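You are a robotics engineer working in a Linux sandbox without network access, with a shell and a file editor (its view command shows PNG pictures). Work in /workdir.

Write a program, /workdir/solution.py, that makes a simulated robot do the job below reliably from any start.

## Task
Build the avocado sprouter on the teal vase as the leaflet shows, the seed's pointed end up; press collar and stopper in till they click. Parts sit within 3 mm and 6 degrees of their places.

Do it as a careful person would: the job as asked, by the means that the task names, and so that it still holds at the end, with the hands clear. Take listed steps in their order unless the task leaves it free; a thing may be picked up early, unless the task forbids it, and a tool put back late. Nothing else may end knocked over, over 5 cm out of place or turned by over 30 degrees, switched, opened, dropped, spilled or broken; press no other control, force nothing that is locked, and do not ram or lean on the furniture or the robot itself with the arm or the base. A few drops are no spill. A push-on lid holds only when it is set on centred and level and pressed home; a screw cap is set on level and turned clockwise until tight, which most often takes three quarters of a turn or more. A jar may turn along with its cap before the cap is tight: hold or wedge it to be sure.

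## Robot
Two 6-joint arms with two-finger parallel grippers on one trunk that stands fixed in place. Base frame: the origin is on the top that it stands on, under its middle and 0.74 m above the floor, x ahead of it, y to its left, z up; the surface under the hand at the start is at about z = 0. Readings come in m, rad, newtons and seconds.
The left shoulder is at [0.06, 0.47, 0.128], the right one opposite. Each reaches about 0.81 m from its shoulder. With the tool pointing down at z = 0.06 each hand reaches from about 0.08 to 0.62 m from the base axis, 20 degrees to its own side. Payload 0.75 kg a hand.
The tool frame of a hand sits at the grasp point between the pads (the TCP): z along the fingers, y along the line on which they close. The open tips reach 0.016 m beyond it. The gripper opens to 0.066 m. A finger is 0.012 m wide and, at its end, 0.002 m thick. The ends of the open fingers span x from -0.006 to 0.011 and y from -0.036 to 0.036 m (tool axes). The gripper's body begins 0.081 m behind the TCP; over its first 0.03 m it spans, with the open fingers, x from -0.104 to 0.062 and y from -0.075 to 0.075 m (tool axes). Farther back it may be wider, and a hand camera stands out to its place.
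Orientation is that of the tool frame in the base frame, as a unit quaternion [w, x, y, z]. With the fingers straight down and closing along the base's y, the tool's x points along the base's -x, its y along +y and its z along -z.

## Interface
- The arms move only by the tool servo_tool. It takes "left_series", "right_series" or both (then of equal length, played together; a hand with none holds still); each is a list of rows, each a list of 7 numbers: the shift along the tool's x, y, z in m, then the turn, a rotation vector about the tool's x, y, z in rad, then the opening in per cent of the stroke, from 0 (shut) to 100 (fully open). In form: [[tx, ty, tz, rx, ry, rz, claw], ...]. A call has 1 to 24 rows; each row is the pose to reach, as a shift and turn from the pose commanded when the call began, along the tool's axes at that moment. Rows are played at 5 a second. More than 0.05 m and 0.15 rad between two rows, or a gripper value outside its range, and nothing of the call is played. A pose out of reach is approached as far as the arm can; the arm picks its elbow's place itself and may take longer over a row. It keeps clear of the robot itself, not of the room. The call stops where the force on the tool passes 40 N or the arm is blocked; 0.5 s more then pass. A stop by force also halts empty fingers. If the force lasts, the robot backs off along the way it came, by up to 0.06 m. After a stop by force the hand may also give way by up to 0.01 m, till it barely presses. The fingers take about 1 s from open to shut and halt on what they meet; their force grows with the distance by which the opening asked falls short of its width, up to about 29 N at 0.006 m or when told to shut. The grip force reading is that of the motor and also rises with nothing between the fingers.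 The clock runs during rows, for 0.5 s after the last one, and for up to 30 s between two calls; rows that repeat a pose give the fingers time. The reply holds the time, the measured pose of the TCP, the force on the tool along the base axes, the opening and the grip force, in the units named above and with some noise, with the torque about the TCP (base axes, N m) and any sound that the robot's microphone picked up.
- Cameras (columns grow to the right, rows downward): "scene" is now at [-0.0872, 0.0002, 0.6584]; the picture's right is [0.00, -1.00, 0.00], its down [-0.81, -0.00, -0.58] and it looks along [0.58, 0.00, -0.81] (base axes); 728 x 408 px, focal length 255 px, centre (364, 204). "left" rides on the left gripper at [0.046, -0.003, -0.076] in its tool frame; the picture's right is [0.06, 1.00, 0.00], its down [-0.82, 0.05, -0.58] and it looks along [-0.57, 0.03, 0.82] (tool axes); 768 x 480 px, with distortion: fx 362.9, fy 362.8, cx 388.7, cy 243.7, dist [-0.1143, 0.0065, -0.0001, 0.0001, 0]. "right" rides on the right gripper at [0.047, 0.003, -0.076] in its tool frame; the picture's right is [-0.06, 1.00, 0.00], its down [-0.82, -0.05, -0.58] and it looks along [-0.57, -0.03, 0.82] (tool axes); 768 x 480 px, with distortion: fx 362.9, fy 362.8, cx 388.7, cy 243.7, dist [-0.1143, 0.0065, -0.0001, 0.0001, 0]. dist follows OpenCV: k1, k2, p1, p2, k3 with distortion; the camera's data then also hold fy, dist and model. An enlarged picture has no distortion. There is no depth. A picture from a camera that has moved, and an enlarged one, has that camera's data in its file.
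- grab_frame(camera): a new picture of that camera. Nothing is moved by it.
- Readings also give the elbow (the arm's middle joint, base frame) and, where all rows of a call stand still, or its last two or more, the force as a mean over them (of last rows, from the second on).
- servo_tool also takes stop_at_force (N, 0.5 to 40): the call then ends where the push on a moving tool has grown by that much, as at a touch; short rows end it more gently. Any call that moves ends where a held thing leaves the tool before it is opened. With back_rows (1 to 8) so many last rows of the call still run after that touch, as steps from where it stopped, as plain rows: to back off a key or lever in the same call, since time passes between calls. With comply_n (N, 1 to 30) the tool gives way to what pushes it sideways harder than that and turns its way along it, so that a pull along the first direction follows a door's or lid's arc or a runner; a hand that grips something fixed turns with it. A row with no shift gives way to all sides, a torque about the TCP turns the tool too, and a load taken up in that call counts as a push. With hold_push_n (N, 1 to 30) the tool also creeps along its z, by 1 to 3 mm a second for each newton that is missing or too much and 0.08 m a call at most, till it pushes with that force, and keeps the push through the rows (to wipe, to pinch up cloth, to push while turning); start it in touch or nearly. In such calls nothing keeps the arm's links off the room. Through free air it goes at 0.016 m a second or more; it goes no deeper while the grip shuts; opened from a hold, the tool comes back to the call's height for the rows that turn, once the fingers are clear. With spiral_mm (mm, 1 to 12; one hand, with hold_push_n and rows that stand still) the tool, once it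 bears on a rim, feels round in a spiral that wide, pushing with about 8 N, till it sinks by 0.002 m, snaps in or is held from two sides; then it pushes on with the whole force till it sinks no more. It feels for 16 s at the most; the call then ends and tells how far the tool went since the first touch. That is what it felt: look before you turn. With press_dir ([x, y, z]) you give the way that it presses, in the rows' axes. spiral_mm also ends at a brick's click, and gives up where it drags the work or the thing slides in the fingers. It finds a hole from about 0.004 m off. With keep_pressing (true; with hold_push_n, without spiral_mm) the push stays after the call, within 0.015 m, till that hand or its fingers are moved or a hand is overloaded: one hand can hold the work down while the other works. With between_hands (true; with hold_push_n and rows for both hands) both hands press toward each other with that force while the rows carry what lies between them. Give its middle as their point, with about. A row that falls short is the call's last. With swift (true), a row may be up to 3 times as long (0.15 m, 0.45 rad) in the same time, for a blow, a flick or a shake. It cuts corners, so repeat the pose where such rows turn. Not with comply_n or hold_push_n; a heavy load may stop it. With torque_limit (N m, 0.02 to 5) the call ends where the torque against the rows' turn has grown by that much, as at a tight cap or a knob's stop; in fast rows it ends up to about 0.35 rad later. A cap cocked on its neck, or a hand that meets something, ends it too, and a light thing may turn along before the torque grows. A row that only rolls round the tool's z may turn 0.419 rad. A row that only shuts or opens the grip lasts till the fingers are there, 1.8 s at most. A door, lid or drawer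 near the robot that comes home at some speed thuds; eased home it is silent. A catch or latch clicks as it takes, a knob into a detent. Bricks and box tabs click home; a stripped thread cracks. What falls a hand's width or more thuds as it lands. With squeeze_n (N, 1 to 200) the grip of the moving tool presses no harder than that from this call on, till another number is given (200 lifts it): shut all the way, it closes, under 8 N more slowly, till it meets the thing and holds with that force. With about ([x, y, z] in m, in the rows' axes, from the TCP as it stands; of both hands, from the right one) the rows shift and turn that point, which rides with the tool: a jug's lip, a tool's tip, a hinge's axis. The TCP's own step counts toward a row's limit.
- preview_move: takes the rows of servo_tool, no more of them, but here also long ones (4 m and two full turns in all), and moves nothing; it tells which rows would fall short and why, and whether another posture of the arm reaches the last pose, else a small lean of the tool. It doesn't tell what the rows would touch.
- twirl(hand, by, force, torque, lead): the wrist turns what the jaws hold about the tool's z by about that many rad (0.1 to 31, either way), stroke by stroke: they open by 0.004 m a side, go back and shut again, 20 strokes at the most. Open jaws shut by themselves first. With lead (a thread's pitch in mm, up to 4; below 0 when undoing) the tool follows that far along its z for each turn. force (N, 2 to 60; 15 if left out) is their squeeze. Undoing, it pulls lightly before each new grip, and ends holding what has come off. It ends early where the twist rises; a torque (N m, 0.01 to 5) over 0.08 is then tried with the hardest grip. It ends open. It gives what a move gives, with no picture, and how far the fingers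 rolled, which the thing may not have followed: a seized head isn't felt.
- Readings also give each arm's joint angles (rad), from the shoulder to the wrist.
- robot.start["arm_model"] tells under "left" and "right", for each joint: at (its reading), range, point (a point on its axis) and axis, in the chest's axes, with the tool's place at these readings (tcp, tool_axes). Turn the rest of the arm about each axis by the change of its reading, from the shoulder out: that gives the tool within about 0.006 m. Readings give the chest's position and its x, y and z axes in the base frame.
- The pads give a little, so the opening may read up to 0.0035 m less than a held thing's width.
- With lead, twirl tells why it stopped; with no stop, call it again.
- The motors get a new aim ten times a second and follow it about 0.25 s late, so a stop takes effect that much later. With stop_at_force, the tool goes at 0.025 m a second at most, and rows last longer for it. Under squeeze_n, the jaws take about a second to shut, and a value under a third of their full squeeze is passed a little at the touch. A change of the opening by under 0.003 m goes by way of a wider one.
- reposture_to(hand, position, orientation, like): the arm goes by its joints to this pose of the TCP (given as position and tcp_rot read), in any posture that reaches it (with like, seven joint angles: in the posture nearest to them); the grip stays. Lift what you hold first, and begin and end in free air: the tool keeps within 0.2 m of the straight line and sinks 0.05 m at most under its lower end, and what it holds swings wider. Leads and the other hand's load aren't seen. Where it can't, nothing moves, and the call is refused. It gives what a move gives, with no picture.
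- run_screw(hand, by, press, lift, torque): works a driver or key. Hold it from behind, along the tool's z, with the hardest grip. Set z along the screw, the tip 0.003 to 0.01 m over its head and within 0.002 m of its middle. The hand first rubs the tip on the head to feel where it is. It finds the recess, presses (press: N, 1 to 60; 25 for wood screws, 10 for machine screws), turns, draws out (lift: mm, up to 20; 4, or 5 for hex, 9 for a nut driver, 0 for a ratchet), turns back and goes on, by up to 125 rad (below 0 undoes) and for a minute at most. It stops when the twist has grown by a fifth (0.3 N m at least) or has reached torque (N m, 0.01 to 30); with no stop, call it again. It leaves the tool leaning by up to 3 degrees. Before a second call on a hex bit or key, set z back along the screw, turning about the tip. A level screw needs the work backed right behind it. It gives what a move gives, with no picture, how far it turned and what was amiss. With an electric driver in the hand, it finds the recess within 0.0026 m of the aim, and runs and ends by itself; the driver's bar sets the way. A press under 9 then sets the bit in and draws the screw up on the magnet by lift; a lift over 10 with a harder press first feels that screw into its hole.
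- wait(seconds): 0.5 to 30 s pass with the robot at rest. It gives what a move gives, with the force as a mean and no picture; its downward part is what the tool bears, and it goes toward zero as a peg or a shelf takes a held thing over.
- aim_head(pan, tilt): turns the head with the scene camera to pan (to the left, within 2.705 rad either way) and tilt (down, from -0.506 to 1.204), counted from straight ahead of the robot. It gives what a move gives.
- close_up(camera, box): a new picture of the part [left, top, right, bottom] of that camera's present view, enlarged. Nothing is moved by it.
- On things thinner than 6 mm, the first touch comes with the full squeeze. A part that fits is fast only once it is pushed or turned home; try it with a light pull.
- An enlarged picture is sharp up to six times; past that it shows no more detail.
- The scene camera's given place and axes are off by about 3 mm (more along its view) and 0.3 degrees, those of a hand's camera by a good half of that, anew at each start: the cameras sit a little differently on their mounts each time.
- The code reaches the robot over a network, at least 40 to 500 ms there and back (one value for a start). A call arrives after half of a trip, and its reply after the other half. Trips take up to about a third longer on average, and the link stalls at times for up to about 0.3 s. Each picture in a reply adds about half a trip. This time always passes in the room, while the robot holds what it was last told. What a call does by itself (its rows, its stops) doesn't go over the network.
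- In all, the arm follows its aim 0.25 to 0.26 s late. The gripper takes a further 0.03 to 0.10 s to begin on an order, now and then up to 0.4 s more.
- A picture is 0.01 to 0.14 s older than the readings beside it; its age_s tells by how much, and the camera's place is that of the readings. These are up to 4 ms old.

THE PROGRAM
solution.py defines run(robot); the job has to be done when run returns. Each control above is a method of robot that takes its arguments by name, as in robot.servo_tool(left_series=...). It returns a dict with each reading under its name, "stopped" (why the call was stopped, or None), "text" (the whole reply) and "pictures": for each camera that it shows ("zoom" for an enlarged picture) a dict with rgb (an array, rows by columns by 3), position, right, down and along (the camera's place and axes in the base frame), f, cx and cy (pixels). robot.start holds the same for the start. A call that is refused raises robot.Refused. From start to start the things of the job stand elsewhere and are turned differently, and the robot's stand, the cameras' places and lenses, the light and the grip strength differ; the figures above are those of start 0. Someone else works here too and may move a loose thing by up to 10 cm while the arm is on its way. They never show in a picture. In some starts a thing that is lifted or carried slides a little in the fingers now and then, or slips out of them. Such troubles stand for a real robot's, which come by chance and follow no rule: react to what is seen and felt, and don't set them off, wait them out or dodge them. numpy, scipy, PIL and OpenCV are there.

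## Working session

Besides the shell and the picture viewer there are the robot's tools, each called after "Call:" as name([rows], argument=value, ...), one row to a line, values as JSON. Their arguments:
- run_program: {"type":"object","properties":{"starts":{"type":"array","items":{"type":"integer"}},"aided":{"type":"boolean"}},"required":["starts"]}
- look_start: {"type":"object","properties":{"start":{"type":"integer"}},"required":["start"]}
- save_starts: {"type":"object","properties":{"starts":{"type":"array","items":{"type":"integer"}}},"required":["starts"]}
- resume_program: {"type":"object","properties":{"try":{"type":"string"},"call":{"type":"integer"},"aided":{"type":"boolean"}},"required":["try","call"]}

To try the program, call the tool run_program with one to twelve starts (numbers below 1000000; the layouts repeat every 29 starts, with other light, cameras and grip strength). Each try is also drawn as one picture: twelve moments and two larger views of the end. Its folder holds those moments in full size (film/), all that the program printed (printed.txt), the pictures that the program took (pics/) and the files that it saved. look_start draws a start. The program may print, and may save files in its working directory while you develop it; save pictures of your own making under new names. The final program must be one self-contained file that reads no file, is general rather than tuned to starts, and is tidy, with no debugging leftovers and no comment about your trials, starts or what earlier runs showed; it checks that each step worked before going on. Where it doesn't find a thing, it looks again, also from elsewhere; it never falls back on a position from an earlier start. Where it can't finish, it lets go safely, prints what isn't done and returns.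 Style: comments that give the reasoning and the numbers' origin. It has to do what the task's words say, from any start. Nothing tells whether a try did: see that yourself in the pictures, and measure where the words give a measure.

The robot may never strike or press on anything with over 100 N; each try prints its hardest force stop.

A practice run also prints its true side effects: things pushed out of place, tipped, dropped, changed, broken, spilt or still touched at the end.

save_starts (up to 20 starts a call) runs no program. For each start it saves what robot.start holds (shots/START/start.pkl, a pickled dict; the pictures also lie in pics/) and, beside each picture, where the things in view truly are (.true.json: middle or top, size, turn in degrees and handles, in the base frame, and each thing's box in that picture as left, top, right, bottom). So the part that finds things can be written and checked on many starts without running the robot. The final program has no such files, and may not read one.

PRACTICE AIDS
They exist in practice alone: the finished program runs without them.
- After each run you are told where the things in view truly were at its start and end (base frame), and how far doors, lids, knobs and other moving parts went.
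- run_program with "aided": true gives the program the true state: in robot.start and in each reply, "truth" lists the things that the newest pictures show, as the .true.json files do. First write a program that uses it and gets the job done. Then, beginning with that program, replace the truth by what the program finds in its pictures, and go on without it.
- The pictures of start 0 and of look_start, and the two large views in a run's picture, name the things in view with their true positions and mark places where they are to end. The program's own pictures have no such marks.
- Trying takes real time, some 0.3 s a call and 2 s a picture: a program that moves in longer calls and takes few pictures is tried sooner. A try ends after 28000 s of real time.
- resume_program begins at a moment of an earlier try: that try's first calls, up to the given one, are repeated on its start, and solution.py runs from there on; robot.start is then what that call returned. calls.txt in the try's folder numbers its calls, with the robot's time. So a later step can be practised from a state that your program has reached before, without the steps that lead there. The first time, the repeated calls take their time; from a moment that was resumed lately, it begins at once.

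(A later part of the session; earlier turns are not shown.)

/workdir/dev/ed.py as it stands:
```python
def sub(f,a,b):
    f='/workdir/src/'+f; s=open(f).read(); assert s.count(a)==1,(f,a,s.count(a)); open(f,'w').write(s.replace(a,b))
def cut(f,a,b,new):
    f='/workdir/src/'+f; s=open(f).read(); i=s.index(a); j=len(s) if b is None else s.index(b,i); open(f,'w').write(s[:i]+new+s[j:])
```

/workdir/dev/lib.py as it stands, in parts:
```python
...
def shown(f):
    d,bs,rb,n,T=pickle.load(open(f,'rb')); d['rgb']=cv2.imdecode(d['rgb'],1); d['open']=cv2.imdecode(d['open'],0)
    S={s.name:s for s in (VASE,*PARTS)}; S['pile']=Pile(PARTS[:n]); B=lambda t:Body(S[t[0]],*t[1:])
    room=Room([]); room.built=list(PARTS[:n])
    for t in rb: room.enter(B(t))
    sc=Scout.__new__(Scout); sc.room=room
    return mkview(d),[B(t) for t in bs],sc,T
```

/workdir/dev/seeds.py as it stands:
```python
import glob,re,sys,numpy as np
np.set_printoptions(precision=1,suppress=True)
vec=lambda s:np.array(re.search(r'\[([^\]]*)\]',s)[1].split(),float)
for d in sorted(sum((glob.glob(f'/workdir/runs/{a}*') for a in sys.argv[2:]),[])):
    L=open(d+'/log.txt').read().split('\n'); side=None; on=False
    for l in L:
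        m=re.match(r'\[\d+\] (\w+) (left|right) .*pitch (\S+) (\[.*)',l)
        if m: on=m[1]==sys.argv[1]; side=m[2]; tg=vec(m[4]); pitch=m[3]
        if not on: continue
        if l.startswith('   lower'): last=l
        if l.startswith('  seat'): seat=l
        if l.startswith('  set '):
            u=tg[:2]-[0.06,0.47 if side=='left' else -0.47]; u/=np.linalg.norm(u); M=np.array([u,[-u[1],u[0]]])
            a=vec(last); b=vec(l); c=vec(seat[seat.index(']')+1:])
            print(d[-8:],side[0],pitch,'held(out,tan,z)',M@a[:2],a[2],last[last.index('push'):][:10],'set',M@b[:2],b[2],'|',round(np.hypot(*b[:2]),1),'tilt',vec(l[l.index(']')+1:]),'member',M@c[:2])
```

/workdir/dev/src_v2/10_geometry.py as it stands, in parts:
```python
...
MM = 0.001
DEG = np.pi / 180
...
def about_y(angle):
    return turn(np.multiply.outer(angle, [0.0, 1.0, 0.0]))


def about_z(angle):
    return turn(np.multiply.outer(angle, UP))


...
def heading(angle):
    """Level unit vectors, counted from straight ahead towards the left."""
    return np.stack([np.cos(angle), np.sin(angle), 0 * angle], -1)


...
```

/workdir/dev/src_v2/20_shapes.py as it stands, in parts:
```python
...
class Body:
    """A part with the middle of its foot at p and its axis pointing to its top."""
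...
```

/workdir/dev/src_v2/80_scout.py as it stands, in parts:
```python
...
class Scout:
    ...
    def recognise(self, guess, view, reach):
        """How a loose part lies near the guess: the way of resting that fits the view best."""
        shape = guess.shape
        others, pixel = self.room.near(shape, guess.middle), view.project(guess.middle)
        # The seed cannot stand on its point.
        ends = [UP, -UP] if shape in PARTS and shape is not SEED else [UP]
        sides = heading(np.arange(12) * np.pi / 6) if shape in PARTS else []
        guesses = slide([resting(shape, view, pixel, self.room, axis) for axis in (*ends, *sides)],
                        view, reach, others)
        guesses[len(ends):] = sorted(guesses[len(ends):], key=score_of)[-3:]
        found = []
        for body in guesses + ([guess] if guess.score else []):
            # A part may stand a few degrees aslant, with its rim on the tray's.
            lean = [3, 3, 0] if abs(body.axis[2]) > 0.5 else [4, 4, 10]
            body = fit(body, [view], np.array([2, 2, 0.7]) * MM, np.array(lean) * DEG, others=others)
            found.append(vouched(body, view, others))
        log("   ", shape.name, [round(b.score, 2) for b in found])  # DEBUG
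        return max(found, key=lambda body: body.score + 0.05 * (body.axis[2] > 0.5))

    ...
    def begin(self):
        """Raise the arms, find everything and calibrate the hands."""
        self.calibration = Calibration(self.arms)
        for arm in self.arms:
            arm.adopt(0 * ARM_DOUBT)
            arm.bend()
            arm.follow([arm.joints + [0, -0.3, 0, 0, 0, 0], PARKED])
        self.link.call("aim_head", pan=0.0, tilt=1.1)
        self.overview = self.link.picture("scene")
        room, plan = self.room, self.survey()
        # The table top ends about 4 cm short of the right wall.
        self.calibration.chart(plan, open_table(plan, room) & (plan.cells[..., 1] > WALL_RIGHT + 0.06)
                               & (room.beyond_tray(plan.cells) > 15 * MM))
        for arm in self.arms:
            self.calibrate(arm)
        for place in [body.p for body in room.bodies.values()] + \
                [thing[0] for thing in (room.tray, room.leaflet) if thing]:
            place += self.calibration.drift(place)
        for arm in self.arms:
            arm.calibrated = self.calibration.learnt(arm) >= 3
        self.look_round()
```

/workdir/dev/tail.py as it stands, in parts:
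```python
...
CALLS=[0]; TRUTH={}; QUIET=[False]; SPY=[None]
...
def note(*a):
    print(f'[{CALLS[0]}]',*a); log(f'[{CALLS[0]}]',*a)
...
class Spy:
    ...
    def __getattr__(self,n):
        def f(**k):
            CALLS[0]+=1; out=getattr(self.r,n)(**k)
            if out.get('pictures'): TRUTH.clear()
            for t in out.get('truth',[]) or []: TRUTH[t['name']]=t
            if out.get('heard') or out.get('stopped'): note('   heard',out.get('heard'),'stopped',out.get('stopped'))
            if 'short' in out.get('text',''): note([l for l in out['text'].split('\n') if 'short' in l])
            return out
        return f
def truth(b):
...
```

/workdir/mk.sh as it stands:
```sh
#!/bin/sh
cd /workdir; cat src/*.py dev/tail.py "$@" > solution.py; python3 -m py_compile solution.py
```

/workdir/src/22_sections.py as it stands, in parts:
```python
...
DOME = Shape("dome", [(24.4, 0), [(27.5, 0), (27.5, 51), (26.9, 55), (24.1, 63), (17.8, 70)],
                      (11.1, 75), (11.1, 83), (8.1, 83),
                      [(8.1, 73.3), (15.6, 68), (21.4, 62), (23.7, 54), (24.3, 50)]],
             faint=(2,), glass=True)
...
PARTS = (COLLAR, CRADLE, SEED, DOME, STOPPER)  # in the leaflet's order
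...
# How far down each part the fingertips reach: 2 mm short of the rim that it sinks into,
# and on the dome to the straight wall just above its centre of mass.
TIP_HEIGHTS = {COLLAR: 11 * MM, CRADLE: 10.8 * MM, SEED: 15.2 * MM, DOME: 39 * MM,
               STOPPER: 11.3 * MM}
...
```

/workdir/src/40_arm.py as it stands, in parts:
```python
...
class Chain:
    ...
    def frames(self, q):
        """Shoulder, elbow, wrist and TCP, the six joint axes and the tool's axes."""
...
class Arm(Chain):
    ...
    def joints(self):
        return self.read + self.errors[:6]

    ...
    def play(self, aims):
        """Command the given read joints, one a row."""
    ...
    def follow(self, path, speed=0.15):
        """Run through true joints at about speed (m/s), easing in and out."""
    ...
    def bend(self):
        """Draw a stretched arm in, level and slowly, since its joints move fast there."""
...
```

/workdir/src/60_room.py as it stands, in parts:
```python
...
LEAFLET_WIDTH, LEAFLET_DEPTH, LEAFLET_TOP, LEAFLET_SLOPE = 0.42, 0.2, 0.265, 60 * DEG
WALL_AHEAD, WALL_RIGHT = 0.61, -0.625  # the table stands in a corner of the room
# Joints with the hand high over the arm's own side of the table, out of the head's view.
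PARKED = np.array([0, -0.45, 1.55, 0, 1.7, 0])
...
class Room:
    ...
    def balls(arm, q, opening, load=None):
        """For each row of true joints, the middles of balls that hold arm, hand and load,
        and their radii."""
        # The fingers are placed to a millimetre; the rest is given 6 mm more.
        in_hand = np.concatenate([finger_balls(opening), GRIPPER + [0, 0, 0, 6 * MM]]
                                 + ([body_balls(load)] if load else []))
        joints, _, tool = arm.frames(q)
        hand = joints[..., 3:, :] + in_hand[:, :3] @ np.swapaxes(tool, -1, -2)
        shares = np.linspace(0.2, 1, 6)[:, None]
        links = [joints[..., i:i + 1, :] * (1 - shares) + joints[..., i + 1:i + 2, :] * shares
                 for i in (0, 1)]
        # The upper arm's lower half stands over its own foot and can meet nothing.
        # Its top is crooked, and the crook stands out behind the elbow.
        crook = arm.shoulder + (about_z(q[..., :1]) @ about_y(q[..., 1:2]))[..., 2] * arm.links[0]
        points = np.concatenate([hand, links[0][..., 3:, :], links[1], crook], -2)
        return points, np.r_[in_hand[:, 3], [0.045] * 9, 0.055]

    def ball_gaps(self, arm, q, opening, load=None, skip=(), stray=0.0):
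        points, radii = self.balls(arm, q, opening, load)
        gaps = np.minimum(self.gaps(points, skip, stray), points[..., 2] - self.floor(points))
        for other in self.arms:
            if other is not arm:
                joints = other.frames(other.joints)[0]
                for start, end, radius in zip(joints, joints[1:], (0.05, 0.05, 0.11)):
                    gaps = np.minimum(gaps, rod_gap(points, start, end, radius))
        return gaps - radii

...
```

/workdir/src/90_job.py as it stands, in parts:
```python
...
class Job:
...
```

```bash
cd /workdir && cat > /tmp/e.py <<'E'
exec(open('/workdir/dev/ed.py').read())
sub('60_room.py','0.61, -0.625','0.61, -0.595')
sub('60_room.py','[0.045] * 9, 0.055]','[0.045] * 9, 0.062]')
sub('80_scout.py','''        # The table top ends about 4 cm short of the right wall.
''','''        # The table top ends in the shade, a little short of the right wall.
''')
sub('80_scout.py','WALL_RIGHT + 0.06)','WALL_RIGHT + 0.03)')
sub('80_scout.py','heading(np.arange(12) * np.pi / 6) if shape in PARTS','heading(np.arange(36) * 10 * DEG) if shape in PARTS')
sub('80_scout.py','key=score_of)[-3:]','key=score_of)[-4:]')
sub('22_sections.py','# and on the dome to the straight wall just above its centre of mass.','# and on the dome well down its straight wall, for its tapering shoulder gives no hold.')
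sub('22_sections.py','DOME: 39 * MM','DOME: 25 * MM')
f='/workdir/dev/tail.py'; s=open(f).read()
s=s.replace("""            return out
        return f""","""            for l in out.get('text','').split('\\n'):
                if not l.startswith(('clock','left_','right_','chest','head','taken','hardest','stops so','stopped in','heard')) and 'joints allow' not in l and 'short' not in l: note('   TEXT',l)
            if 'right_elbow' in out: log('     q',CALLS[0],out['left_joint angles'],out['right_joint angles'],out['right_elbow'])
            return out
        return f""")
open(f,'w').write(s)
E
python3 /tmp/e.py; cat dev/pl.py; python3 - <<'E'
exec(open('/workdir/dev/lib.py').read())
def log(*a,**k): print(*a)
for c in (246,279,286,293,318,332):
    v,bs,sc,T=shown(f'runs/049_start143/dbg_{c}_find.pkl')
    t=time.time(); b=sc.recognise(Body(DOME,bs[0].middle*[1,1,0]),v,25*MM); print(c,b.middle/MM,b.axis,b.score,time.time()-t)
E
```

```text
exec(open('/workdir/dev/lib.py').read())
def log(*a,**k): pass
class Rb: pass
rb=Rb(); rb.start=pickle.load(open('shots/3/start.pkl','rb'))
for s in map(int,sys.argv[1:]) if sys.argv[1:] else range(29):
    arms=[Arm(rb,'left'),Arm(rb,'right')]
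    for a in arms: a.read=PARKED.copy(); a.calibrated=True
    room=Room(arms); L=layout(s); t0=time.time()
    for n,sh in NAMES.items():
        t=L[n]; ax=UP if t['tilt']<45 else -UP if t['tilt']>135 else heading(np.random.rand()*6.28)
        room.bodies[sh]=Body(sh,np.array(t['centre'])-ax*sh.height/2,ax)
    t=L['sprouter leaflet']; R=about_z((t['yaw']+90)*DEG); room.leaflet=(np.array(t['centre'])*[1,1,0]-R[:,0]*.1,R)
    t=L['sprouter parts tray']; room.tray=(np.array(t['centre'])*[1,1,0],about_z((t['yaw']+90)*DEG))
    out=[]
    def rt(arm,q):
        try: r=room.route(arm,q); arm.read=q; return '' if r[2]>.1 else '~'
        except Setback: arm.read=q; return ' NOWAY'
    for sh in PARTS:
        for k in range(4):
            seat=room.seat(sh)
            try: m=plan_move(room,holds_on(room,room.bodies[sh]),seat)
            except Setback as e: out.append(sh.name+' FAIL'); break
            a=m.arm; R2=best_setting(room,a,m.load,m.target)[1]; p2=m.target.middle-R2@m.load.middle; p=grip_place(room.bodies[sh],m.R)
            g=min(room.guard_gap(a,a.inverse(p,m.R)),room.guard_gap(a,a.inverse(p2,R2)))*1000
            a.opening=STROKE; w=rt(a,a.inverse(p-m.R[:,2]*standoff(sh),m.R))
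            del room.bodies[sh]; a.load=m.load; a.opening=a.width=2*sh.radius; a.read=a.inverse(p+0.02*UP,m.R)
            w+=rt(a,a.inverse(p2+UP*(lift_over(room,m.target)+0.018),R2)); a.load=None; room.bodies[sh]=m.target
            a.opening=a.width=jaws_for(sh); a.read=a.inverse(p2-R2[:,2]*standoff(sh),R2); w+=rt(a,PARKED.copy())
            out.append(f"{sh.name[:3]}{'' if m.target is seat else '>tbl' if m.target.axis[2] else '>side'} {a.side[0]} {m.cost:.1f} p{np.arcsin(R2[2,0])/-DEG:.0f}"+(f' g{g:.0f}' if g<20 else '')+w)
            if m.target is seat: break
        room.bodies[sh]=seat
    print(s,' | '.join(out),f'{time.time()-t0:.0f}s',flush=True)
    dome [0.34, 0.26, 0.21, 0.38, 0.69, 0.69]
246 [297.69   9.4   27.37] [ 1.   -0.08  0.  ] 0.6862905621528625 5.025459051132202
    dome [0.13, 0.19, 0.23, 0.33, 0.62, 0.62]
279 [397.07 110.33  27.33] [-0.29 -0.96  0.  ] 0.6190479397773743 5.2086381912231445
    dome [0.09, 0.24, 0.14, 0.21, 0.33, 0.37]
286 [397.21 113.48  27.68] [-0.29 -0.96  0.01] 0.3662101924419403 2.6245901584625244
    dome [0.21, 0.14, 0.09, 0.18, 0.31, 0.21]
293 [404.16 136.52  27.36] [ 0.29  0.96 -0.01] 0.3116917908191681 4.495532274246216
    dome [0.08, 0.11, 0.16, 0.68, 0.14, 0.68]
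318 [397.88 109.66  27.58] [-0.29 -0.96  0.  ] 0.6817474365234375 2.468564510345459
    dome [0.21, 0.15, 0.27, 0.19, 0.66, 0.66]
332 [397.23 109.19  27.2 ] [-0.28 -0.96 -0.01] 0.6612160801887512 4.197313547134399
```

```bash
cd /workdir && nproc; time timeout 560 python3 dev/pl.py 2>&1 | cut -c1-200 | tail -40
```

```text
2
0 col l 0.6 p10 | cra r 1.1 p25 | see r 1.4 p25 | dom>tbl r 1.8 p-5 | dom l 0.3 p10 g19 | sto>tbl r 5.0 p55 | sto l 0.7 p18 52s
1 col l 0.9 p25 | cra r 2.3 p25 g17 | see l 0.7 p10 | dom>tbl r 1.7 p3 | dom l 0.3 p10 | sto>tbl r 2.1 p10 | sto l 0.7 p18 62s
2 col r 0.9 p18 | cra l 0.7 p10 | see r 0.8 p18 | dom r 1.0 p18 | sto l 1.1 p25 19s
3 col r 1.3 p18 | cra l 0.8 p18 | see r 1.7 p25 g19 | dom l 0.3 p18 | sto l 0.8 p10 23s
4 col>tbl r 2.0 p10 | col l 0.6 p10 | cra>tbl r 2.1 p-5 | cra l 0.6 p18 | see l 0.6 p18 | dom>tbl r 1.6 p10 | dom l 0.3 p10 | sto>tbl r 2.2 p10 | sto l 0.7 p10 66s
5 col r 1.1 p25 | cra r 0.8 p25 | see r 1.2 p25 | dom l 0.3 p18 | sto l 1.0 p25 19s
6 col r 0.8 p18 | cra r 1.0 p18 | see r 1.0 p18 | dom l 0.3 p10 | sto>side r 8.9 p3 g20 NOWAY | sto>tbl r 4.6 p48 | sto l 0.8 p18 g17 52s
7 col r 0.8 p18 | cra l 0.8 p3 | see l 0.6 p18 | dom r 1.0 p25 | sto l 1.0 p25 13s
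8 col r 1.2 p25 | cra r 1.3 p25 | see r 1.3 p25 | dom>tbl r 1.6 p10 | dom l 0.3 p10 | sto l 0.8 p18 29s
9 col r 1.3 p25 | cra r 1.3 p25 | see l 0.7 p10 | dom l 0.4 p18 | sto>tbl r 2.1 p10 | sto l 0.7 p10 26s
10 col l 0.7 p10 | cra r 0.7 p10 | see r 0.7 p10 | dom r 0.6 p10~ | sto r 1.1 p18 41s
11 col l 0.6 p10 | cra r 0.9 p18 | see r 0.8 p18 | dom l 0.6 p25 | sto r 1.2 p25 18s
12 col l 1.0 p18 | cra l 0.6 p10 | see r 1.0 p18 | dom l 0.4 p18 | sto r 1.7 p25 20s
real	9m20.017s
user	7m3.674s
sys	0m0.527s
```

```bash
cd /workdir && (OMP_NUM_THREADS=1 OPENBLAS_NUM_THREADS=1 python3 dev/pl.py $(seq 13 28) > /tmp/pl.txt 2>&1 &) ; sed 's/except Setback: arm.read=q; return/except Setback:\n            print("from",arm.joints,room.clearance(arm,arm.joints),"to",q,room.clearance(arm,q),[len(x) for x in room.shafts(arm,arm.joints)],[len(x) for x in room.shafts(arm,q)],room.ball_gaps(arm,q,arm.opening)[-10:],room.ball_gaps(arm,arm.joints,arm.opening)[-10:]); pickle.dump((arm.joints,q),open("\/tmp\/q.pkl","wb")); arm.read=q; return/' dev/pl.py > /tmp/pl2.py; OMP_NUM_THREADS=1 OPENBLAS_NUM_THREADS=1 python3 /tmp/pl2.py 6; sleep 200; cat /tmp/pl.txt
```

```text
6 col r 0.8 p18 | cra r 1.0 p18 | see r 1.0 p18 | dom l 0.3 p10 | sto>tbl r 4.4 p48 | sto l 0.8 p18 g17 31s
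13 col>tbl r 2.1 p10 | col l 0.6 p10 | cra l 0.6 p10 | see>tbl r 2.0 p10 | see l 0.6 p10 | dom>tbl r 2.0 p-13 g18 | dom l 0.3 p10 | sto>tbl r 2.9 p-13 g18~ NOWAY | sto l 0.7 p10 g19 133s
14 col r 1.0 p25 | cra l 0.6 p18 | see r 1.4 p25 | dom l 0.4 p18 | sto>tbl r 2.3 p3 | sto l 0.7 p18 26s
15 col r 1.4 p25 | cra l 0.6 p10 | see l 0.7 p18 | dom l 0.8 p25 | sto>tbl r 2.1 p10 | sto l 0.8 p18 23s
16 col r 0.8 p10 | cra r 0.7 p10 | see r 0.7 p10 | dom>tbl r 2.4 p-20 | dom l 0.3 p10 | sto r 1.2 p18 40s
```

```bash
cd /workdir && pkill -f dev/pl.py; cat > dev/k6.py <<'E'

def run(robot):
    job=Job(robot); arm=job.arms[1]; last=[None]
    call=job.link.call
    def spy(n,**k):
        last[0]=call(n,**k); return last[0]
    job.link.call=spy
    for a in job.arms:
        a.bend(); a.follow([a.joints + [0, -0.3, 0, 0, 0, 0], PARKED])
    for waist,q2 in ((20,2.1),(45,1.9),(70,1.7),(90,1.7),(90,1.1)):
        w=waist*DEG; y0=-0.085+0.045*np.cos(w)
        q=np.array([w,np.arcsin(y0/0.306/np.sin(w)),q2,0,1.3,0])
        arm.follow([np.r_[arm.joints[0],q[1]+0.05,1.5,0,1.3,0],np.r_[w,q[1]+0.05,1.5,0,1.3,0],q])
        for k in range(40):
            q[1]-=0.007/np.sin(w)
            try: arm.play([q])
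            except Setback as s: print(s)
            if 'leant' in last[0]['text'] or arm.read[1]-q[1]>0.025: break
        r=arm.read; print(waist,q2,k,np.round(r[:3],3),'crook y',round(-0.47+0.306*np.sin(r[1])*np.sin(r[0]),4),[l for l in last[0]['text'].split('\n') if 'leant' in l])
        arm.play([q+[0,0.06,0,0,0,0]])
E
./mk.sh dev/k6.py
```

```text
(no output)
```

Call:
run_program(starts=[145,134,142])

```text
start 145: the program ran to its end; ended at 151 s after 111 calls; force stops 0; side effects: none; picture: runs/053_start145/film.png
truly, at the start (base frame, m): sprouting vase middle [0.332, 0.074, 0.056], turned 119.0 degrees; seed cradle middle [0.438, -0.219, 0.01], turned 23.0 degrees; avocado seed middle [0.149, -0.231, 0.022], turned 28.0 degrees; glass dome middle [0.244, -0.322, 0.042], turned -26.0 degrees; cork collar middle [0.215, 0.005, 0.011], turned 158.0 degrees; vent stopper middle [0.2, -0.082, 0.013], turned -94.0 degrees; sprouter parts tray middle [0.322, -0.17, 0.007], turned -90.0 degrees; sprouter leaflet middle [0.592, -0.034, 0.133], turned -86.0 degrees
truly, at the end (base frame, m): sprouting vase middle [0.332, 0.074, 0.056], turned 119.0 degrees; seed cradle middle [0.438, -0.219, 0.01], turned 23.0 degrees; avocado seed middle [0.149, -0.231, 0.022], turned 28.0 degrees; glass dome middle [0.244, -0.322, 0.042], turned -26.0 degrees; cork collar middle [0.215, 0.005, 0.011], turned 158.0 degrees; vent stopper middle [0.2, -0.082, 0.013], turned -94.0 degrees
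20 2.1 10 [ 0.347 -0.637  2.102] crook y -0.5318 ['the right upper arm leant on something, up to 8 N']
45 1.9 19 [ 0.787 -0.428  1.895] crook y -0.5599 ['the right upper arm leant on something, up to 10 N']
70 1.7 22 [ 1.224 -0.405  1.703] crook y -0.5835 ['the right upper arm leant on something, up to 17 N']
90 1.7 22 [ 1.57  -0.43   1.706] crook y -0.5976 ['the right upper arm leant on something, up to 23 N']
90 1.1 21 [ 1.584 -0.427  1.088] crook y -0.5968 ['the right upper arm leant on something, up to 13 N']

start 134: the program ran to its end; ended at 131 s after 96 calls; force stops 0; side effects: none; picture: runs/053_start134/film.png
truly, at the start (base frame, m): sprouting vase middle [0.336, 0.157, 0.056], turned -152.0 degrees; seed cradle middle [0.446, -0.279, 0.01], turned -174.0 degrees; avocado seed middle [0.391, -0.007, 0.022], turned -116.0 degrees; glass dome middle [0.347, -0.257, 0.047], turned 6.0 degrees; cork collar middle [0.356, -0.118, 0.016], turned -90.0 degrees; vent stopper middle [0.153, -0.148, 0.012], turned -137.0 degrees; sprouter parts tray middle [0.322, -0.17, 0.007], turned -90.0 degrees; sprouter leaflet middle [0.582, 0.011, 0.133], turned -90.0 degrees
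truly, at the end (base frame, m): sprouting vase middle [0.336, 0.157, 0.056], turned -152.0 degrees; seed cradle middle [0.446, -0.279, 0.01], turned -174.0 degrees; avocado seed middle [0.391, -0.007, 0.022], turned -116.0 degrees; glass dome middle [0.347, -0.257, 0.047], turned 6.0 degrees; cork collar middle [0.356, -0.118, 0.016], turned -90.0 degrees; vent stopper middle [0.153, -0.148, 0.012], turned -137.0 degrees
20 2.1 18 [ 0.35  -0.796  2.106] crook y -0.5449 ['the right upper arm leant on something, up to 12 N']
45 1.9 16 [ 0.789 -0.399  1.902] crook y -0.5544 ['the right upper arm leant on something, up to 16 N']
70 1.7 16 [ 1.22  -0.356  1.698] crook y -0.5702 ['the right upper arm leant on something, up to 24 N']
90 1.7 15 [ 1.577 -0.376  1.704] crook y -0.5825 ['the right upper arm leant on something, up to 15 N']
90 1.1 14 [ 1.566 -0.377  1.098] crook y -0.5828 ['the right upper arm leant on something, up to 18 N']

start 142: the program ran to its end; ended at 105 s after 102 calls; force stops 0; side effects: none; picture: runs/053_start142/film.png
truly, at the start (base frame, m): sprouting vase middle [0.291, 0.147, 0.056], turned -89.0 degrees; seed cradle middle [0.354, 0.033, 0.01], turned -140.0 degrees; avocado seed middle [0.177, -0.077, 0.022], turned 93.0 degrees; glass dome middle [0.258, 0.031, 0.042], turned 139.0 degrees; cork collar middle [0.447, -0.126, 0.011], turned 179.0 degrees; vent stopper middle [0.331, -0.192, 0.017], turned -119.0 degrees; sprouter parts tray middle [0.322, -0.17, 0.007], turned -90.0 degrees; sprouter leaflet middle [0.602, 0.028, 0.133], turned -92.0 degrees
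truly, at the end (base frame, m): sprouting vase middle [0.291, 0.147, 0.056], turned -89.0 degrees; seed cradle middle [0.354, 0.033, 0.01], turned -140.0 degrees; avocado seed middle [0.177, -0.077, 0.022], turned 93.0 degrees; glass dome middle [0.258, 0.031, 0.042], turned 139.0 degrees; cork collar middle [0.447, -0.126, 0.011], turned 179.0 degrees; vent stopper middle [0.331, -0.192, 0.017], turned -119.0 degrees
20 2.1 10 [ 0.347 -0.632  2.105] crook y -0.5314 ['the right upper arm leant on something, up to 4 N']
45 1.9 17 [ 0.786 -0.413  1.895] crook y -0.5569 ['the right upper arm leant on something, up to 15 N']
70 1.7 20 [ 1.226 -0.388  1.696] crook y -0.579 ['the right upper arm leant on something, up to 12 N']
90 1.7 19 [ 1.574 -0.413  1.708] crook y -0.5929 ['the right upper arm leant on something, up to 12 N']
90 1.1 18 [ 1.582 -0.413  1.079] crook y -0.5927 ['the right upper arm leant on something, up to 22 N']
```

```bash
cd /workdir && cat > /tmp/e.py <<'E'
exec(open('/workdir/dev/ed.py').read())
sub('60_room.py','0.61, -0.595','0.61, -0.605')
sub('80_scout.py','WALL_RIGHT + 0.03)','WALL_RIGHT + 0.04)')
sub('60_room.py','joints, _, tool = arm.frames(q)','joints, axes, tool = arm.frames(q)')
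cut('60_room.py','''        # Its top is crooked, and the crook''','''
    def ball_gaps''','''        # Its top is crooked; the crook stands out behind the elbow and is 15 cm wide.
        crook = arm.shoulder + (about_z(q[..., :1]) @ about_y(q[..., 1:2]))[..., 2] * arm.links[0]
        corners = [middle + axes[..., 1:2, :] * [[-0.055], [0.055]]
                   for middle in (crook, joints[..., 1:2, :])]
        points = np.concatenate([hand, links[0][..., 3:, :], links[1], *corners], -2)
        return points, np.r_[in_hand[:, 3], [0.045] * 9, [0.025] * 4]
''')
E
python3 /tmp/e.py; export OMP_NUM_THREADS=1 OPENBLAS_NUM_THREADS=1; (python3 /tmp/pl2.py 13 1 19 2 16 > /tmp/pl.txt 2>&1 &) ; python3 /tmp/pl2.py 6 6 6 0 28 | cut -c1-600; sleep 60; cut -c1-600 /tmp/pl.txt
```

```text
6 col r 0.8 p18 | cra r 1.0 p18 | see r 1.0 p18 | dom l 0.3 p10 | sto>tbl r 4.3 p48 | sto l 0.8 p18 g17 35s
6 col r 0.8 p18 | cra r 1.0 p18 | see r 1.0 p18 | dom l 0.3 p10 | sto>tbl r 3.9 p48 | sto l 0.8 p18 g17 34s
6 col r 0.8 p18 | cra r 1.0 p18 | see r 1.0 p18 | dom l 0.3 p10 | sto>tbl r 4.1 p48 | sto l 0.8 p18 g17 32s
0 col l 0.6 p10 | cra r 1.1 p25 | see r 1.4 p25 | dom>tbl r 1.8 p3 | dom l 0.3 p10 g19 | sto>tbl r 4.7 p-35 | sto l 0.7 p18 52s
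28 col l 0.7 p10 | cra l 0.7 p18 | see l 0.6 p10 | dom>tbl r 1.6 p10 | dom l 0.3 p10 | sto>tbl r 2.2 p3 | sto l 0.7 p10 39s
13 col>tbl r 2.1 p10 | col l 0.6 p10 | cra l 0.6 p10 | see>tbl r 2.0 p10 | see l 0.6 p10 | dom>tbl r 1.8 p-5 g19 | dom l 0.3 p10 | sto>tbl r 2.9 p-13 g18~~ | sto l 0.7 p10 g19 106s
1 col l 0.9 p25 | cra r 2.3 p25 g17 | see l 0.7 p10 | dom>tbl r 1.7 p3 | dom l 0.3 p10 | sto>tbl r 2.1 p10 | sto l 0.7 p18 43s
19 col r 0.8 p10 | cra r 0.8 p10 | see r 0.8 p18 | dom l 0.3 p10 | sto>side r 10.6 p48 | sto>tbl r 5.1 p55 g14 | sto l 0.7 p18 41s
2 col r 0.9 p18 | cra l 0.7 p10 | see r 0.8 p18 | dom r 1.0 p18 | sto l 1.1 p25 15s
16 col r 0.8 p10 | cra r 0.7 p10 | see r 0.7 p10 | dom>tbl r 2.4 p-20 | dom l 0.3 p10 | sto r 1.2 p18 40s
```

```bash
cd /workdir && ./mk.sh && python3 dev/seeds.py seed 049; grep -h resight runs/049*/log.txt
```

```text
start143 r 26 held(out,tan,z) [ 1.  -0.3] -0.2 push -2.1  set [0.7 0. ] -0.5 | 0.7 tilt [ 0.3 -0.3] member [0.4 0.4]
start144 l 10 held(out,tan,z) [-0.6  0. ] 0.3 push -0.7  set [-0.3  0.2] 0.0 | 0.4 tilt [ 0.7 -0.2] member [-0.   0.1]
start145 r 25 held(out,tan,z) [0.1 0.2] 0.7 push -0.1  set [-0.4  0.3] 0.2 | 0.4 tilt [0.3 0.7] member [-0.   0.1]
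start146 l 11 held(out,tan,z) [ 0.9 -0. ] 0.6 push -0.8  set [ 1.2 -0.1] 0.0 | 1.2 tilt [-0.2  0.4] member [-0.1 -0.1]
start147 r 18 held(out,tan,z) [-0.4  0.2] 0.4 push -1.1  set [-0.1  0.2] -0.1 | 0.2 tilt [0.1 0.4] member [ 0.1 -0.2]
start148 r 24 held(out,tan,z) [ 0.2 -0.4] -0.2 push -0.6  set [0.5 0.1] -0.3 | 0.5 tilt [0.1 0.7] member [0.3 0.2]
start149 l 18 held(out,tan,z) [1.2 0.2] 0.5 push -0.5  set [ 1.4 -0.2] -0.4 | 1.4 tilt [-0.  -0.2] member [-0.  -0.4]
start150 r 24 held(out,tan,z) [0.  0.4] 0.4 push 0.0 1 set [0.5 0.4] 0.0 | 0.6 tilt [0.1 0.7] member [-0.1 -0.1]
start151 r 17 held(out,tan,z) [ 0.4 -0.2] 0.4 push -0.4  set [ 0.9 -0.3] -0.0 | 0.9 tilt [0.1 0.2] member [ 0.  -0.1]
start152 l 18 held(out,tan,z) [-0.1  0.1] 0.6 push -0.9  set [-0.1 -0.1] -0.4 | 0.1 tilt [ 0.2 -0.2] member [0.3 0.4]
start153 r 24 held(out,tan,z) [-0.3 -0.3] -0.3 push -0.5  set [ 0.  -0.1] -0.1 | 0.1 tilt [0.4 0.6] member [ 0.2 -0. ]
start154 l 4 held(out,tan,z) [ 0.4 -0.5] 0.6 push -0.3  set [0.3 0.5] -0.4 | 0.6 tilt [-0.1  1.4] member [ 0.4 -0.3]
  resight [ 0.3 -0.1  4.3] [ 0.5 -0.2  3.8]
  resight [0.1 0.1 3.7] [0.2 0.  2.8]
  resight [-0.4 -0.7  2.5] [-0.5 -0.4  2.3]
  resight [ 1.3 -1.1  3.9] [ 1.1 -1.4  4. ]
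  resight [0.4 0.2 4.5] [0.1 0.4 4.1]
  resight [-0.1  0.4  3.3] [-0.7  0.7  3.2]
  resight [ 0.3 -1.3  4. ] [ 0.4 -1.6  3.7]
  resight [ 0.5 -0.1  1.6] [ 0.7 -0.   1.2]
  resight [ 0.9 -0.1  3.5] [1.  0.2 2.6]
  resight [0.6 0.1 3.5] [0.6 0.  3.4]
  resight [-0.1 -0.   3.3] [-0.2  0.   2.9]
  resight [-0.2 -0.4  2.5] [-0.4 -0.7  2.3]
  resight [ 0.1 -0.1  2.6] [0.1 0.1 1.4]
  resight [-0.   0.5  1.8] [-0.2  0.2  1.7]
  resight [0.5 0.7 1.7] [0.6 0.4 0.8]
```

Call:
run_program(starts=[143,145,146,134,121,139,155,156,157,158,159,161])

```text
start 143: the program ran to its end; ended at 628 s after 324 calls; force stops 0; side effects: none; picture: runs/054_start143/film.png
truly, at the start (base frame, m): sprouting vase middle [0.342, 0.057, 0.056], turned 79.0 degrees; seed cradle middle [0.141, -0.225, 0.01], turned -19.0 degrees; avocado seed middle [0.439, -0.193, 0.022], turned -128.0 degrees; glass dome middle [0.173, 0.027, 0.042], turned 146.0 degrees; cork collar middle [0.333, -0.204, 0.016], turned 7.0 degrees; vent stopper middle [0.458, -0.106, 0.012], turned -3.0 degrees; sprouter parts tray middle [0.322, -0.17, 0.007], turned -90.0 degrees; sprouter leaflet middle [0.609, -0.059, 0.133], turned -92.0 degrees
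truly, at the end (base frame, m): sprouting vase middle [0.342, 0.057, 0.056], turned 79.0 degrees; seed cradle middle [0.341, 0.058, 0.126], turned 11.0 degrees; avocado seed middle [0.342, 0.059, 0.145], turned -73.0 degrees; glass dome middle [0.341, 0.059, 0.167], turned 161.0 degrees; cork collar middle [0.342, 0.057, 0.115], turned 37.0 degrees; vent stopper middle [0.341, 0.059, 0.211], turned 33.0 degrees
pitch 17 [0.344 0.052 0.118]
[107]    TEXT 2.50 times; it has an f, cx and cy of its own
[115]    TEXT 2.29 times; it has an f, cx and cy of its own
[125]    TEXT 2.06 times; it has an f, cx and cy of its own
[128]    TEXT 1.60 times; it has an f, cx and cy of its own
[134]    TEXT 1.66 times; it has an f, cx and cy of its own
[145]    TEXT 2.00 times; it has an f, cx and cy of its own
[147]    TEXT 2.68 times; it has an f, cx and cy of its own
[147] seed right 1.09 pitch 28 [0.344 0.051 0.123]
[149]    TEXT 2.68 times; it has an f, cx and cy of its own
[156]    TEXT 2.47 times; it has an f, cx and cy of its own
[166]    TEXT 1.99 times; it has an f, cx and cy of its own
[169]    TEXT 1.45 times; it has an f, cx and cy of its own
[175]    TEXT 1.58 times; it has an f, cx and cy of its own
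[182]    TEXT 1.61 times; it has an f, cx and cy of its own
[189]    TEXT 2.07 times; it has an f, cx and cy of its own
[192]    TEXT 2.60 times; it has an f, cx and cy of its own
[192] dome left 0.32 pitch 10 [0.344 0.052 0.125]
[194]    TEXT 2.60 times; it has an f, cx and cy of its own
[201]    TEXT 1.83 times; it has an f, cx and cy of its own
[210]    TEXT 1.07 times; it has an f, cx and cy of its own
[213]    TEXT 1.05 times; it has an f, cx and cy of its own
[219]    TEXT 1.05 times; it has an f, cx and cy of its own
[231]    TEXT 1.82 times; it has an f, cx and cy of its own
[233]    TEXT 3.55 times; it has an f, cx and cy of its own
[233] stopper right 2.13 pitch 10 [0.24 0.   0.  ]
[235]    TEXT 3.55 times; it has an f, cx and cy of its own
[242]    TEXT 2.98 times; it has an f, cx and cy of its own
[250]    TEXT 2.67 times; it has an f, cx and cy of its own
[252]    TEXT 3.55 times; it has an f, cx and cy of its own
[257]    TEXT 1.68 times; it has an f, cx and cy of its own
[267]    TEXT 2.87 times; it has an f, cx and cy of its own
[267] stopper left 0.73 pitch 17 [0.344 0.053 0.199]
[269]    TEXT 2.87 times; it has an f, cx and cy of its own
[276]    TEXT 3.01 times; it has an f, cx and cy of its own
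[285]    TEXT 2.72 times; it has an f, cx and cy of its own
[288]    TEXT 1.70 times; it has an f, cx and cy of its own
[293]    TEXT 1.74 times; it has an f, cx and cy of its own
[306]    TEXT 1.98 times; it has an f, cx and cy of its own
[306] press
[309]    TEXT 2.12 times; it has an f, cx and cy of its own
[317]    heard snap, pop stopped None
[320]    heard snap stopped None
[324]    TEXT 3.34 times; it has an f, cx and cy of its own
The sprouter is built.

start 145: the program ran to its end; ended at 803 s after 357 calls; force stops 0; side effects: none; picture: runs/054_start145/film.png
truly, at the start (base frame, m): sprouting vase middle [0.332, 0.074, 0.056], turned 119.0 degrees; seed cradle middle [0.438, -0.219, 0.01], turned 23.0 degrees; avocado seed middle [0.149, -0.231, 0.022], turned 28.0 degrees; glass dome middle [0.244, -0.322, 0.042], turned -26.0 degrees; cork collar middle [0.215, 0.005, 0.011], turned 158.0 degrees; vent stopper middle [0.2, -0.082, 0.013], turned -94.0 degrees; sprouter parts tray middle [0.322, -0.17, 0.007], turned -90.0 degrees; sprouter leaflet middle [0.592, -0.034, 0.133], turned -86.0 degrees
truly, at the end (base frame, m): sprouting vase middle [0.332, 0.075, 0.056], turned 119.0 degrees; seed cradle middle [0.331, 0.074, 0.126], turned 83.0 degrees; avocado seed middle [0.332, 0.074, 0.145], turned -62.0 degrees; glass dome middle [0.33, 0.075, 0.167], turned -59.0 degrees; cork collar middle [0.332, 0.075, 0.115], turned 172.0 degrees; vent stopper middle [0.33, 0.075, 0.211], turned -102.0 degrees
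d cy of its own
[148]    TEXT 2.78 times; it has an f, cx and cy of its own
[148] seed right 1.32 pitch 24 [0.333 0.072 0.123]
[151]    TEXT 2.78 times; it has an f, cx and cy of its own
[158]    TEXT 2.45 times; it has an f, cx and cy of its own
[164]    TEXT 1.98 times; it has an f, cx and cy of its own
[167]    TEXT 1.48 times; it has an f, cx and cy of its own
[173]    TEXT 1.48 times; it has an f, cx and cy of its own
[182]    TEXT 1.54 times; it has an f, cx and cy of its own
[192]    TEXT 1.95 times; it has an f, cx and cy of its own
[195]    TEXT 3.11 times; it has an f, cx and cy of its own
[195] dome right 1.52 pitch 25 [0.333 0.072 0.125]
[197]    TEXT 3.11 times; it has an f, cx and cy of its own
[204]    TEXT 1.70 times; it has an f, cx and cy of its own
[216]    TEXT 1.02 times; it has an f, cx and cy of its own
[219]    TEXT 3.11 times; it has an f, cx and cy of its own
[224]    TEXT 1.02 times; it has an f, cx and cy of its own
[233]    TEXT 2.50 times; it has an f, cx and cy of its own
[233] dome left 0.31 pitch 9 [0.333 0.072 0.125]
[235]    TEXT 2.50 times; it has an f, cx and cy of its own
[242]    TEXT 1.79 times; it has an f, cx and cy of its own
[249]    TEXT 1.07 times; it has an f, cx and cy of its own
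[252]    TEXT 1.02 times; it has an f, cx and cy of its own
[257]    TEXT 1.04 times; it has an f, cx and cy of its own
[270]    TEXT 1.78 times; it has an f, cx and cy of its own
[272]    TEXT 2.76 times; it has an f, cx and cy of its own
[272] stopper right 4.47 pitch -41 [0.24 0.   0.  ]
[275]    TEXT 2.76 times; it has an f, cx and cy of its own
[282]    TEXT 3.04 times; it has an f, cx and cy of its own
[290]    TEXT 2.77 times; it has an f, cx and cy of its own
[292]    TEXT 3.68 times; it has an f, cx and cy of its own
[297]    TEXT 1.76 times; it has an f, cx and cy of its own
[304]    TEXT 2.36 times; it has an f, cx and cy of its own
[304] stopper left 0.77 pitch 10 [0.332 0.072 0.2  ]
[306]    TEXT 2.36 times; it has an f, cx and cy of its own
[313]    TEXT 3.01 times; it has an f, cx and cy of its own
[322]    TEXT 2.71 times; it has an f, cx and cy of its own
[325]    TEXT 1.65 times; it has an f, cx and cy of its own
[330]    TEXT 1.74 times; it has an f, cx and cy of its own
[342]    TEXT 2.00 times; it has an f, cx and cy of its own
[342] press
[345]    TEXT 1.98 times; it has an f, cx and cy of its own
[353]    heard snap stopped None
[357]    TEXT 3.49 times; it has an f, cx and cy of its own
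The sprouter is built.

start 146: the program ran to its end; ended at 895 s after 444 calls; force stops 0; side effects: none; picture: runs/054_start146/film.png
truly, at the start (base frame, m): sprouting vase middle [0.326, 0.101, 0.056], turned -81.0 degrees; seed cradle middle [0.053, -0.306, 0.01], turned 24.0 degrees; avocado seed middle [0.348, -0.016, 0.022], turned -75.0 degrees; glass dome middle [0.242, -0.289, 0.047], turned 102.0 degrees; cork collar middle [0.239, -0.134, 0.016], turned 167.0 degrees; vent stopper middle [0.411, -0.236, 0.012], turned 45.0 degrees; sprouter parts tray middle [0.272, -0.22, 0.007], turned -90.0 degrees; sprouter leaflet middle [0.55, -0.024, 0.133], turned -89.0 degrees
truly, at the end (base frame, m): sprouting vase middle [0.326, 0.101, 0.056], turned -81.0 degrees; seed cradle middle [0.327, 0.101, 0.126], turned 47.0 degrees; avocado seed middle [0.327, 0.1, 0.145], turned -96.0 degrees; glass dome middle [0.326, 0.101, 0.167], turned 150.0 degrees; cork collar middle [0.326, 0.101, 0.115], turned -163.0 degrees; vent stopper middle [0.326, 0.101, 0.211], turned 46.0 degrees; sprouter parts tray middle [0.272, -0.22, 0.007], turned -90.0 degrees
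TEXT 2.83 times; it has an f, cx and cy of its own
[279]    TEXT 1.82 times; it has an f, cx and cy of its own
[286]    TEXT 1.04 times; it has an f, cx and cy of its own
[289]    TEXT 1.01 times; it has an f, cx and cy of its own
[294]    TEXT 1.01 times; it has an f, cx and cy of its own
[301]   peck failed dome [ 0.  -0.1  4.3]
[305]    TEXT 1.03 times; it has an f, cx and cy of its own
[316]   peck failed dome [ 0.7 -0.1  4.2]
[320]    TEXT 1.04 times; it has an f, cx and cy of its own
[333]    TEXT 1.84 times; it has an f, cx and cy of its own
[335]    TEXT 3.92 times; it has an f, cx and cy of its own
[335] stopper right 2.06 pitch 10 [ 0.24 -0.02  0.  ]
[337]    TEXT 3.92 times; it has an f, cx and cy of its own
[341]    TEXT 3.05 times; it has an f, cx and cy of its own
[341] Setback: the stopper is no longer where it was
[343]    TEXT 3.16 times; it has an f, cx and cy of its own
[344]    TEXT 3.16 times; it has an f, cx and cy of its own
[345]    TEXT 3.19 times; it has an f, cx and cy of its own
[346]    TEXT 3.16 times; it has an f, cx and cy of its own
[347]    TEXT 3.16 times; it has an f, cx and cy of its own
[348]    TEXT 3.16 times; it has an f, cx and cy of its own
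[349]    TEXT 3.92 times; it has an f, cx and cy of its own
[350]    TEXT 10.74 times; it has an f, cx and cy of its own
[351]    TEXT 3.89 times; it has an f, cx and cy of its own
[351] stopper right 2.22 pitch 10 [ 0.24 -0.02  0.  ]
[353]    TEXT 3.89 times; it has an f, cx and cy of its own
[360]    TEXT 3.00 times; it has an f, cx and cy of its own
[369]    TEXT 2.71 times; it has an f, cx and cy of its own
[371]    TEXT 3.89 times; it has an f, cx and cy of its own
[376]    TEXT 1.71 times; it has an f, cx and cy of its own
[386]    TEXT 3.29 times; it has an f, cx and cy of its own
[386] stopper left 0.7 pitch 17 [0.331 0.1   0.199]
[388]    TEXT 3.29 times; it has an f, cx and cy of its own
[395]    TEXT 3.02 times; it has an f, cx and cy of its own
[407]    TEXT 2.73 times; it has an f, cx and cy of its own
[410]    TEXT 1.64 times; it has an f, cx and cy of its own
[414]    TEXT 1.70 times; it has an f, cx and cy of its own
[428]    TEXT 2.01 times; it has an f, cx and cy of its own
[428] press
[431]    TEXT 2.12 times; it has an f, cx and cy of its own
[437]    heard snap, pop stopped None
[440]    heard snap stopped None
[441]    heard pop stopped None
[442]    heard snap stopped None
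[444]    TEXT 3.71 times; it has an f, cx and cy of its own
The sprouter is built.

start 134: the program ran to its end; ended at 775 s after 361 calls; force stops 0; side effects: none; picture: runs/054_start134/film.png
truly, at the start (base frame, m): sprouting vase middle [0.336, 0.157, 0.056], turned -152.0 degrees; seed cradle middle [0.446, -0.279, 0.01], turned -174.0 degrees; avocado seed middle [0.391, -0.007, 0.022], turned -116.0 degrees; glass dome middle [0.347, -0.257, 0.047], turned 6.0 degrees; cork collar middle [0.356, -0.118, 0.016], turned -90.0 degrees; vent stopper middle [0.153, -0.148, 0.012], turned -137.0 degrees; sprouter parts tray middle [0.322, -0.17, 0.007], turned -90.0 degrees; sprouter leaflet middle [0.582, 0.011, 0.133], turned -90.0 degrees
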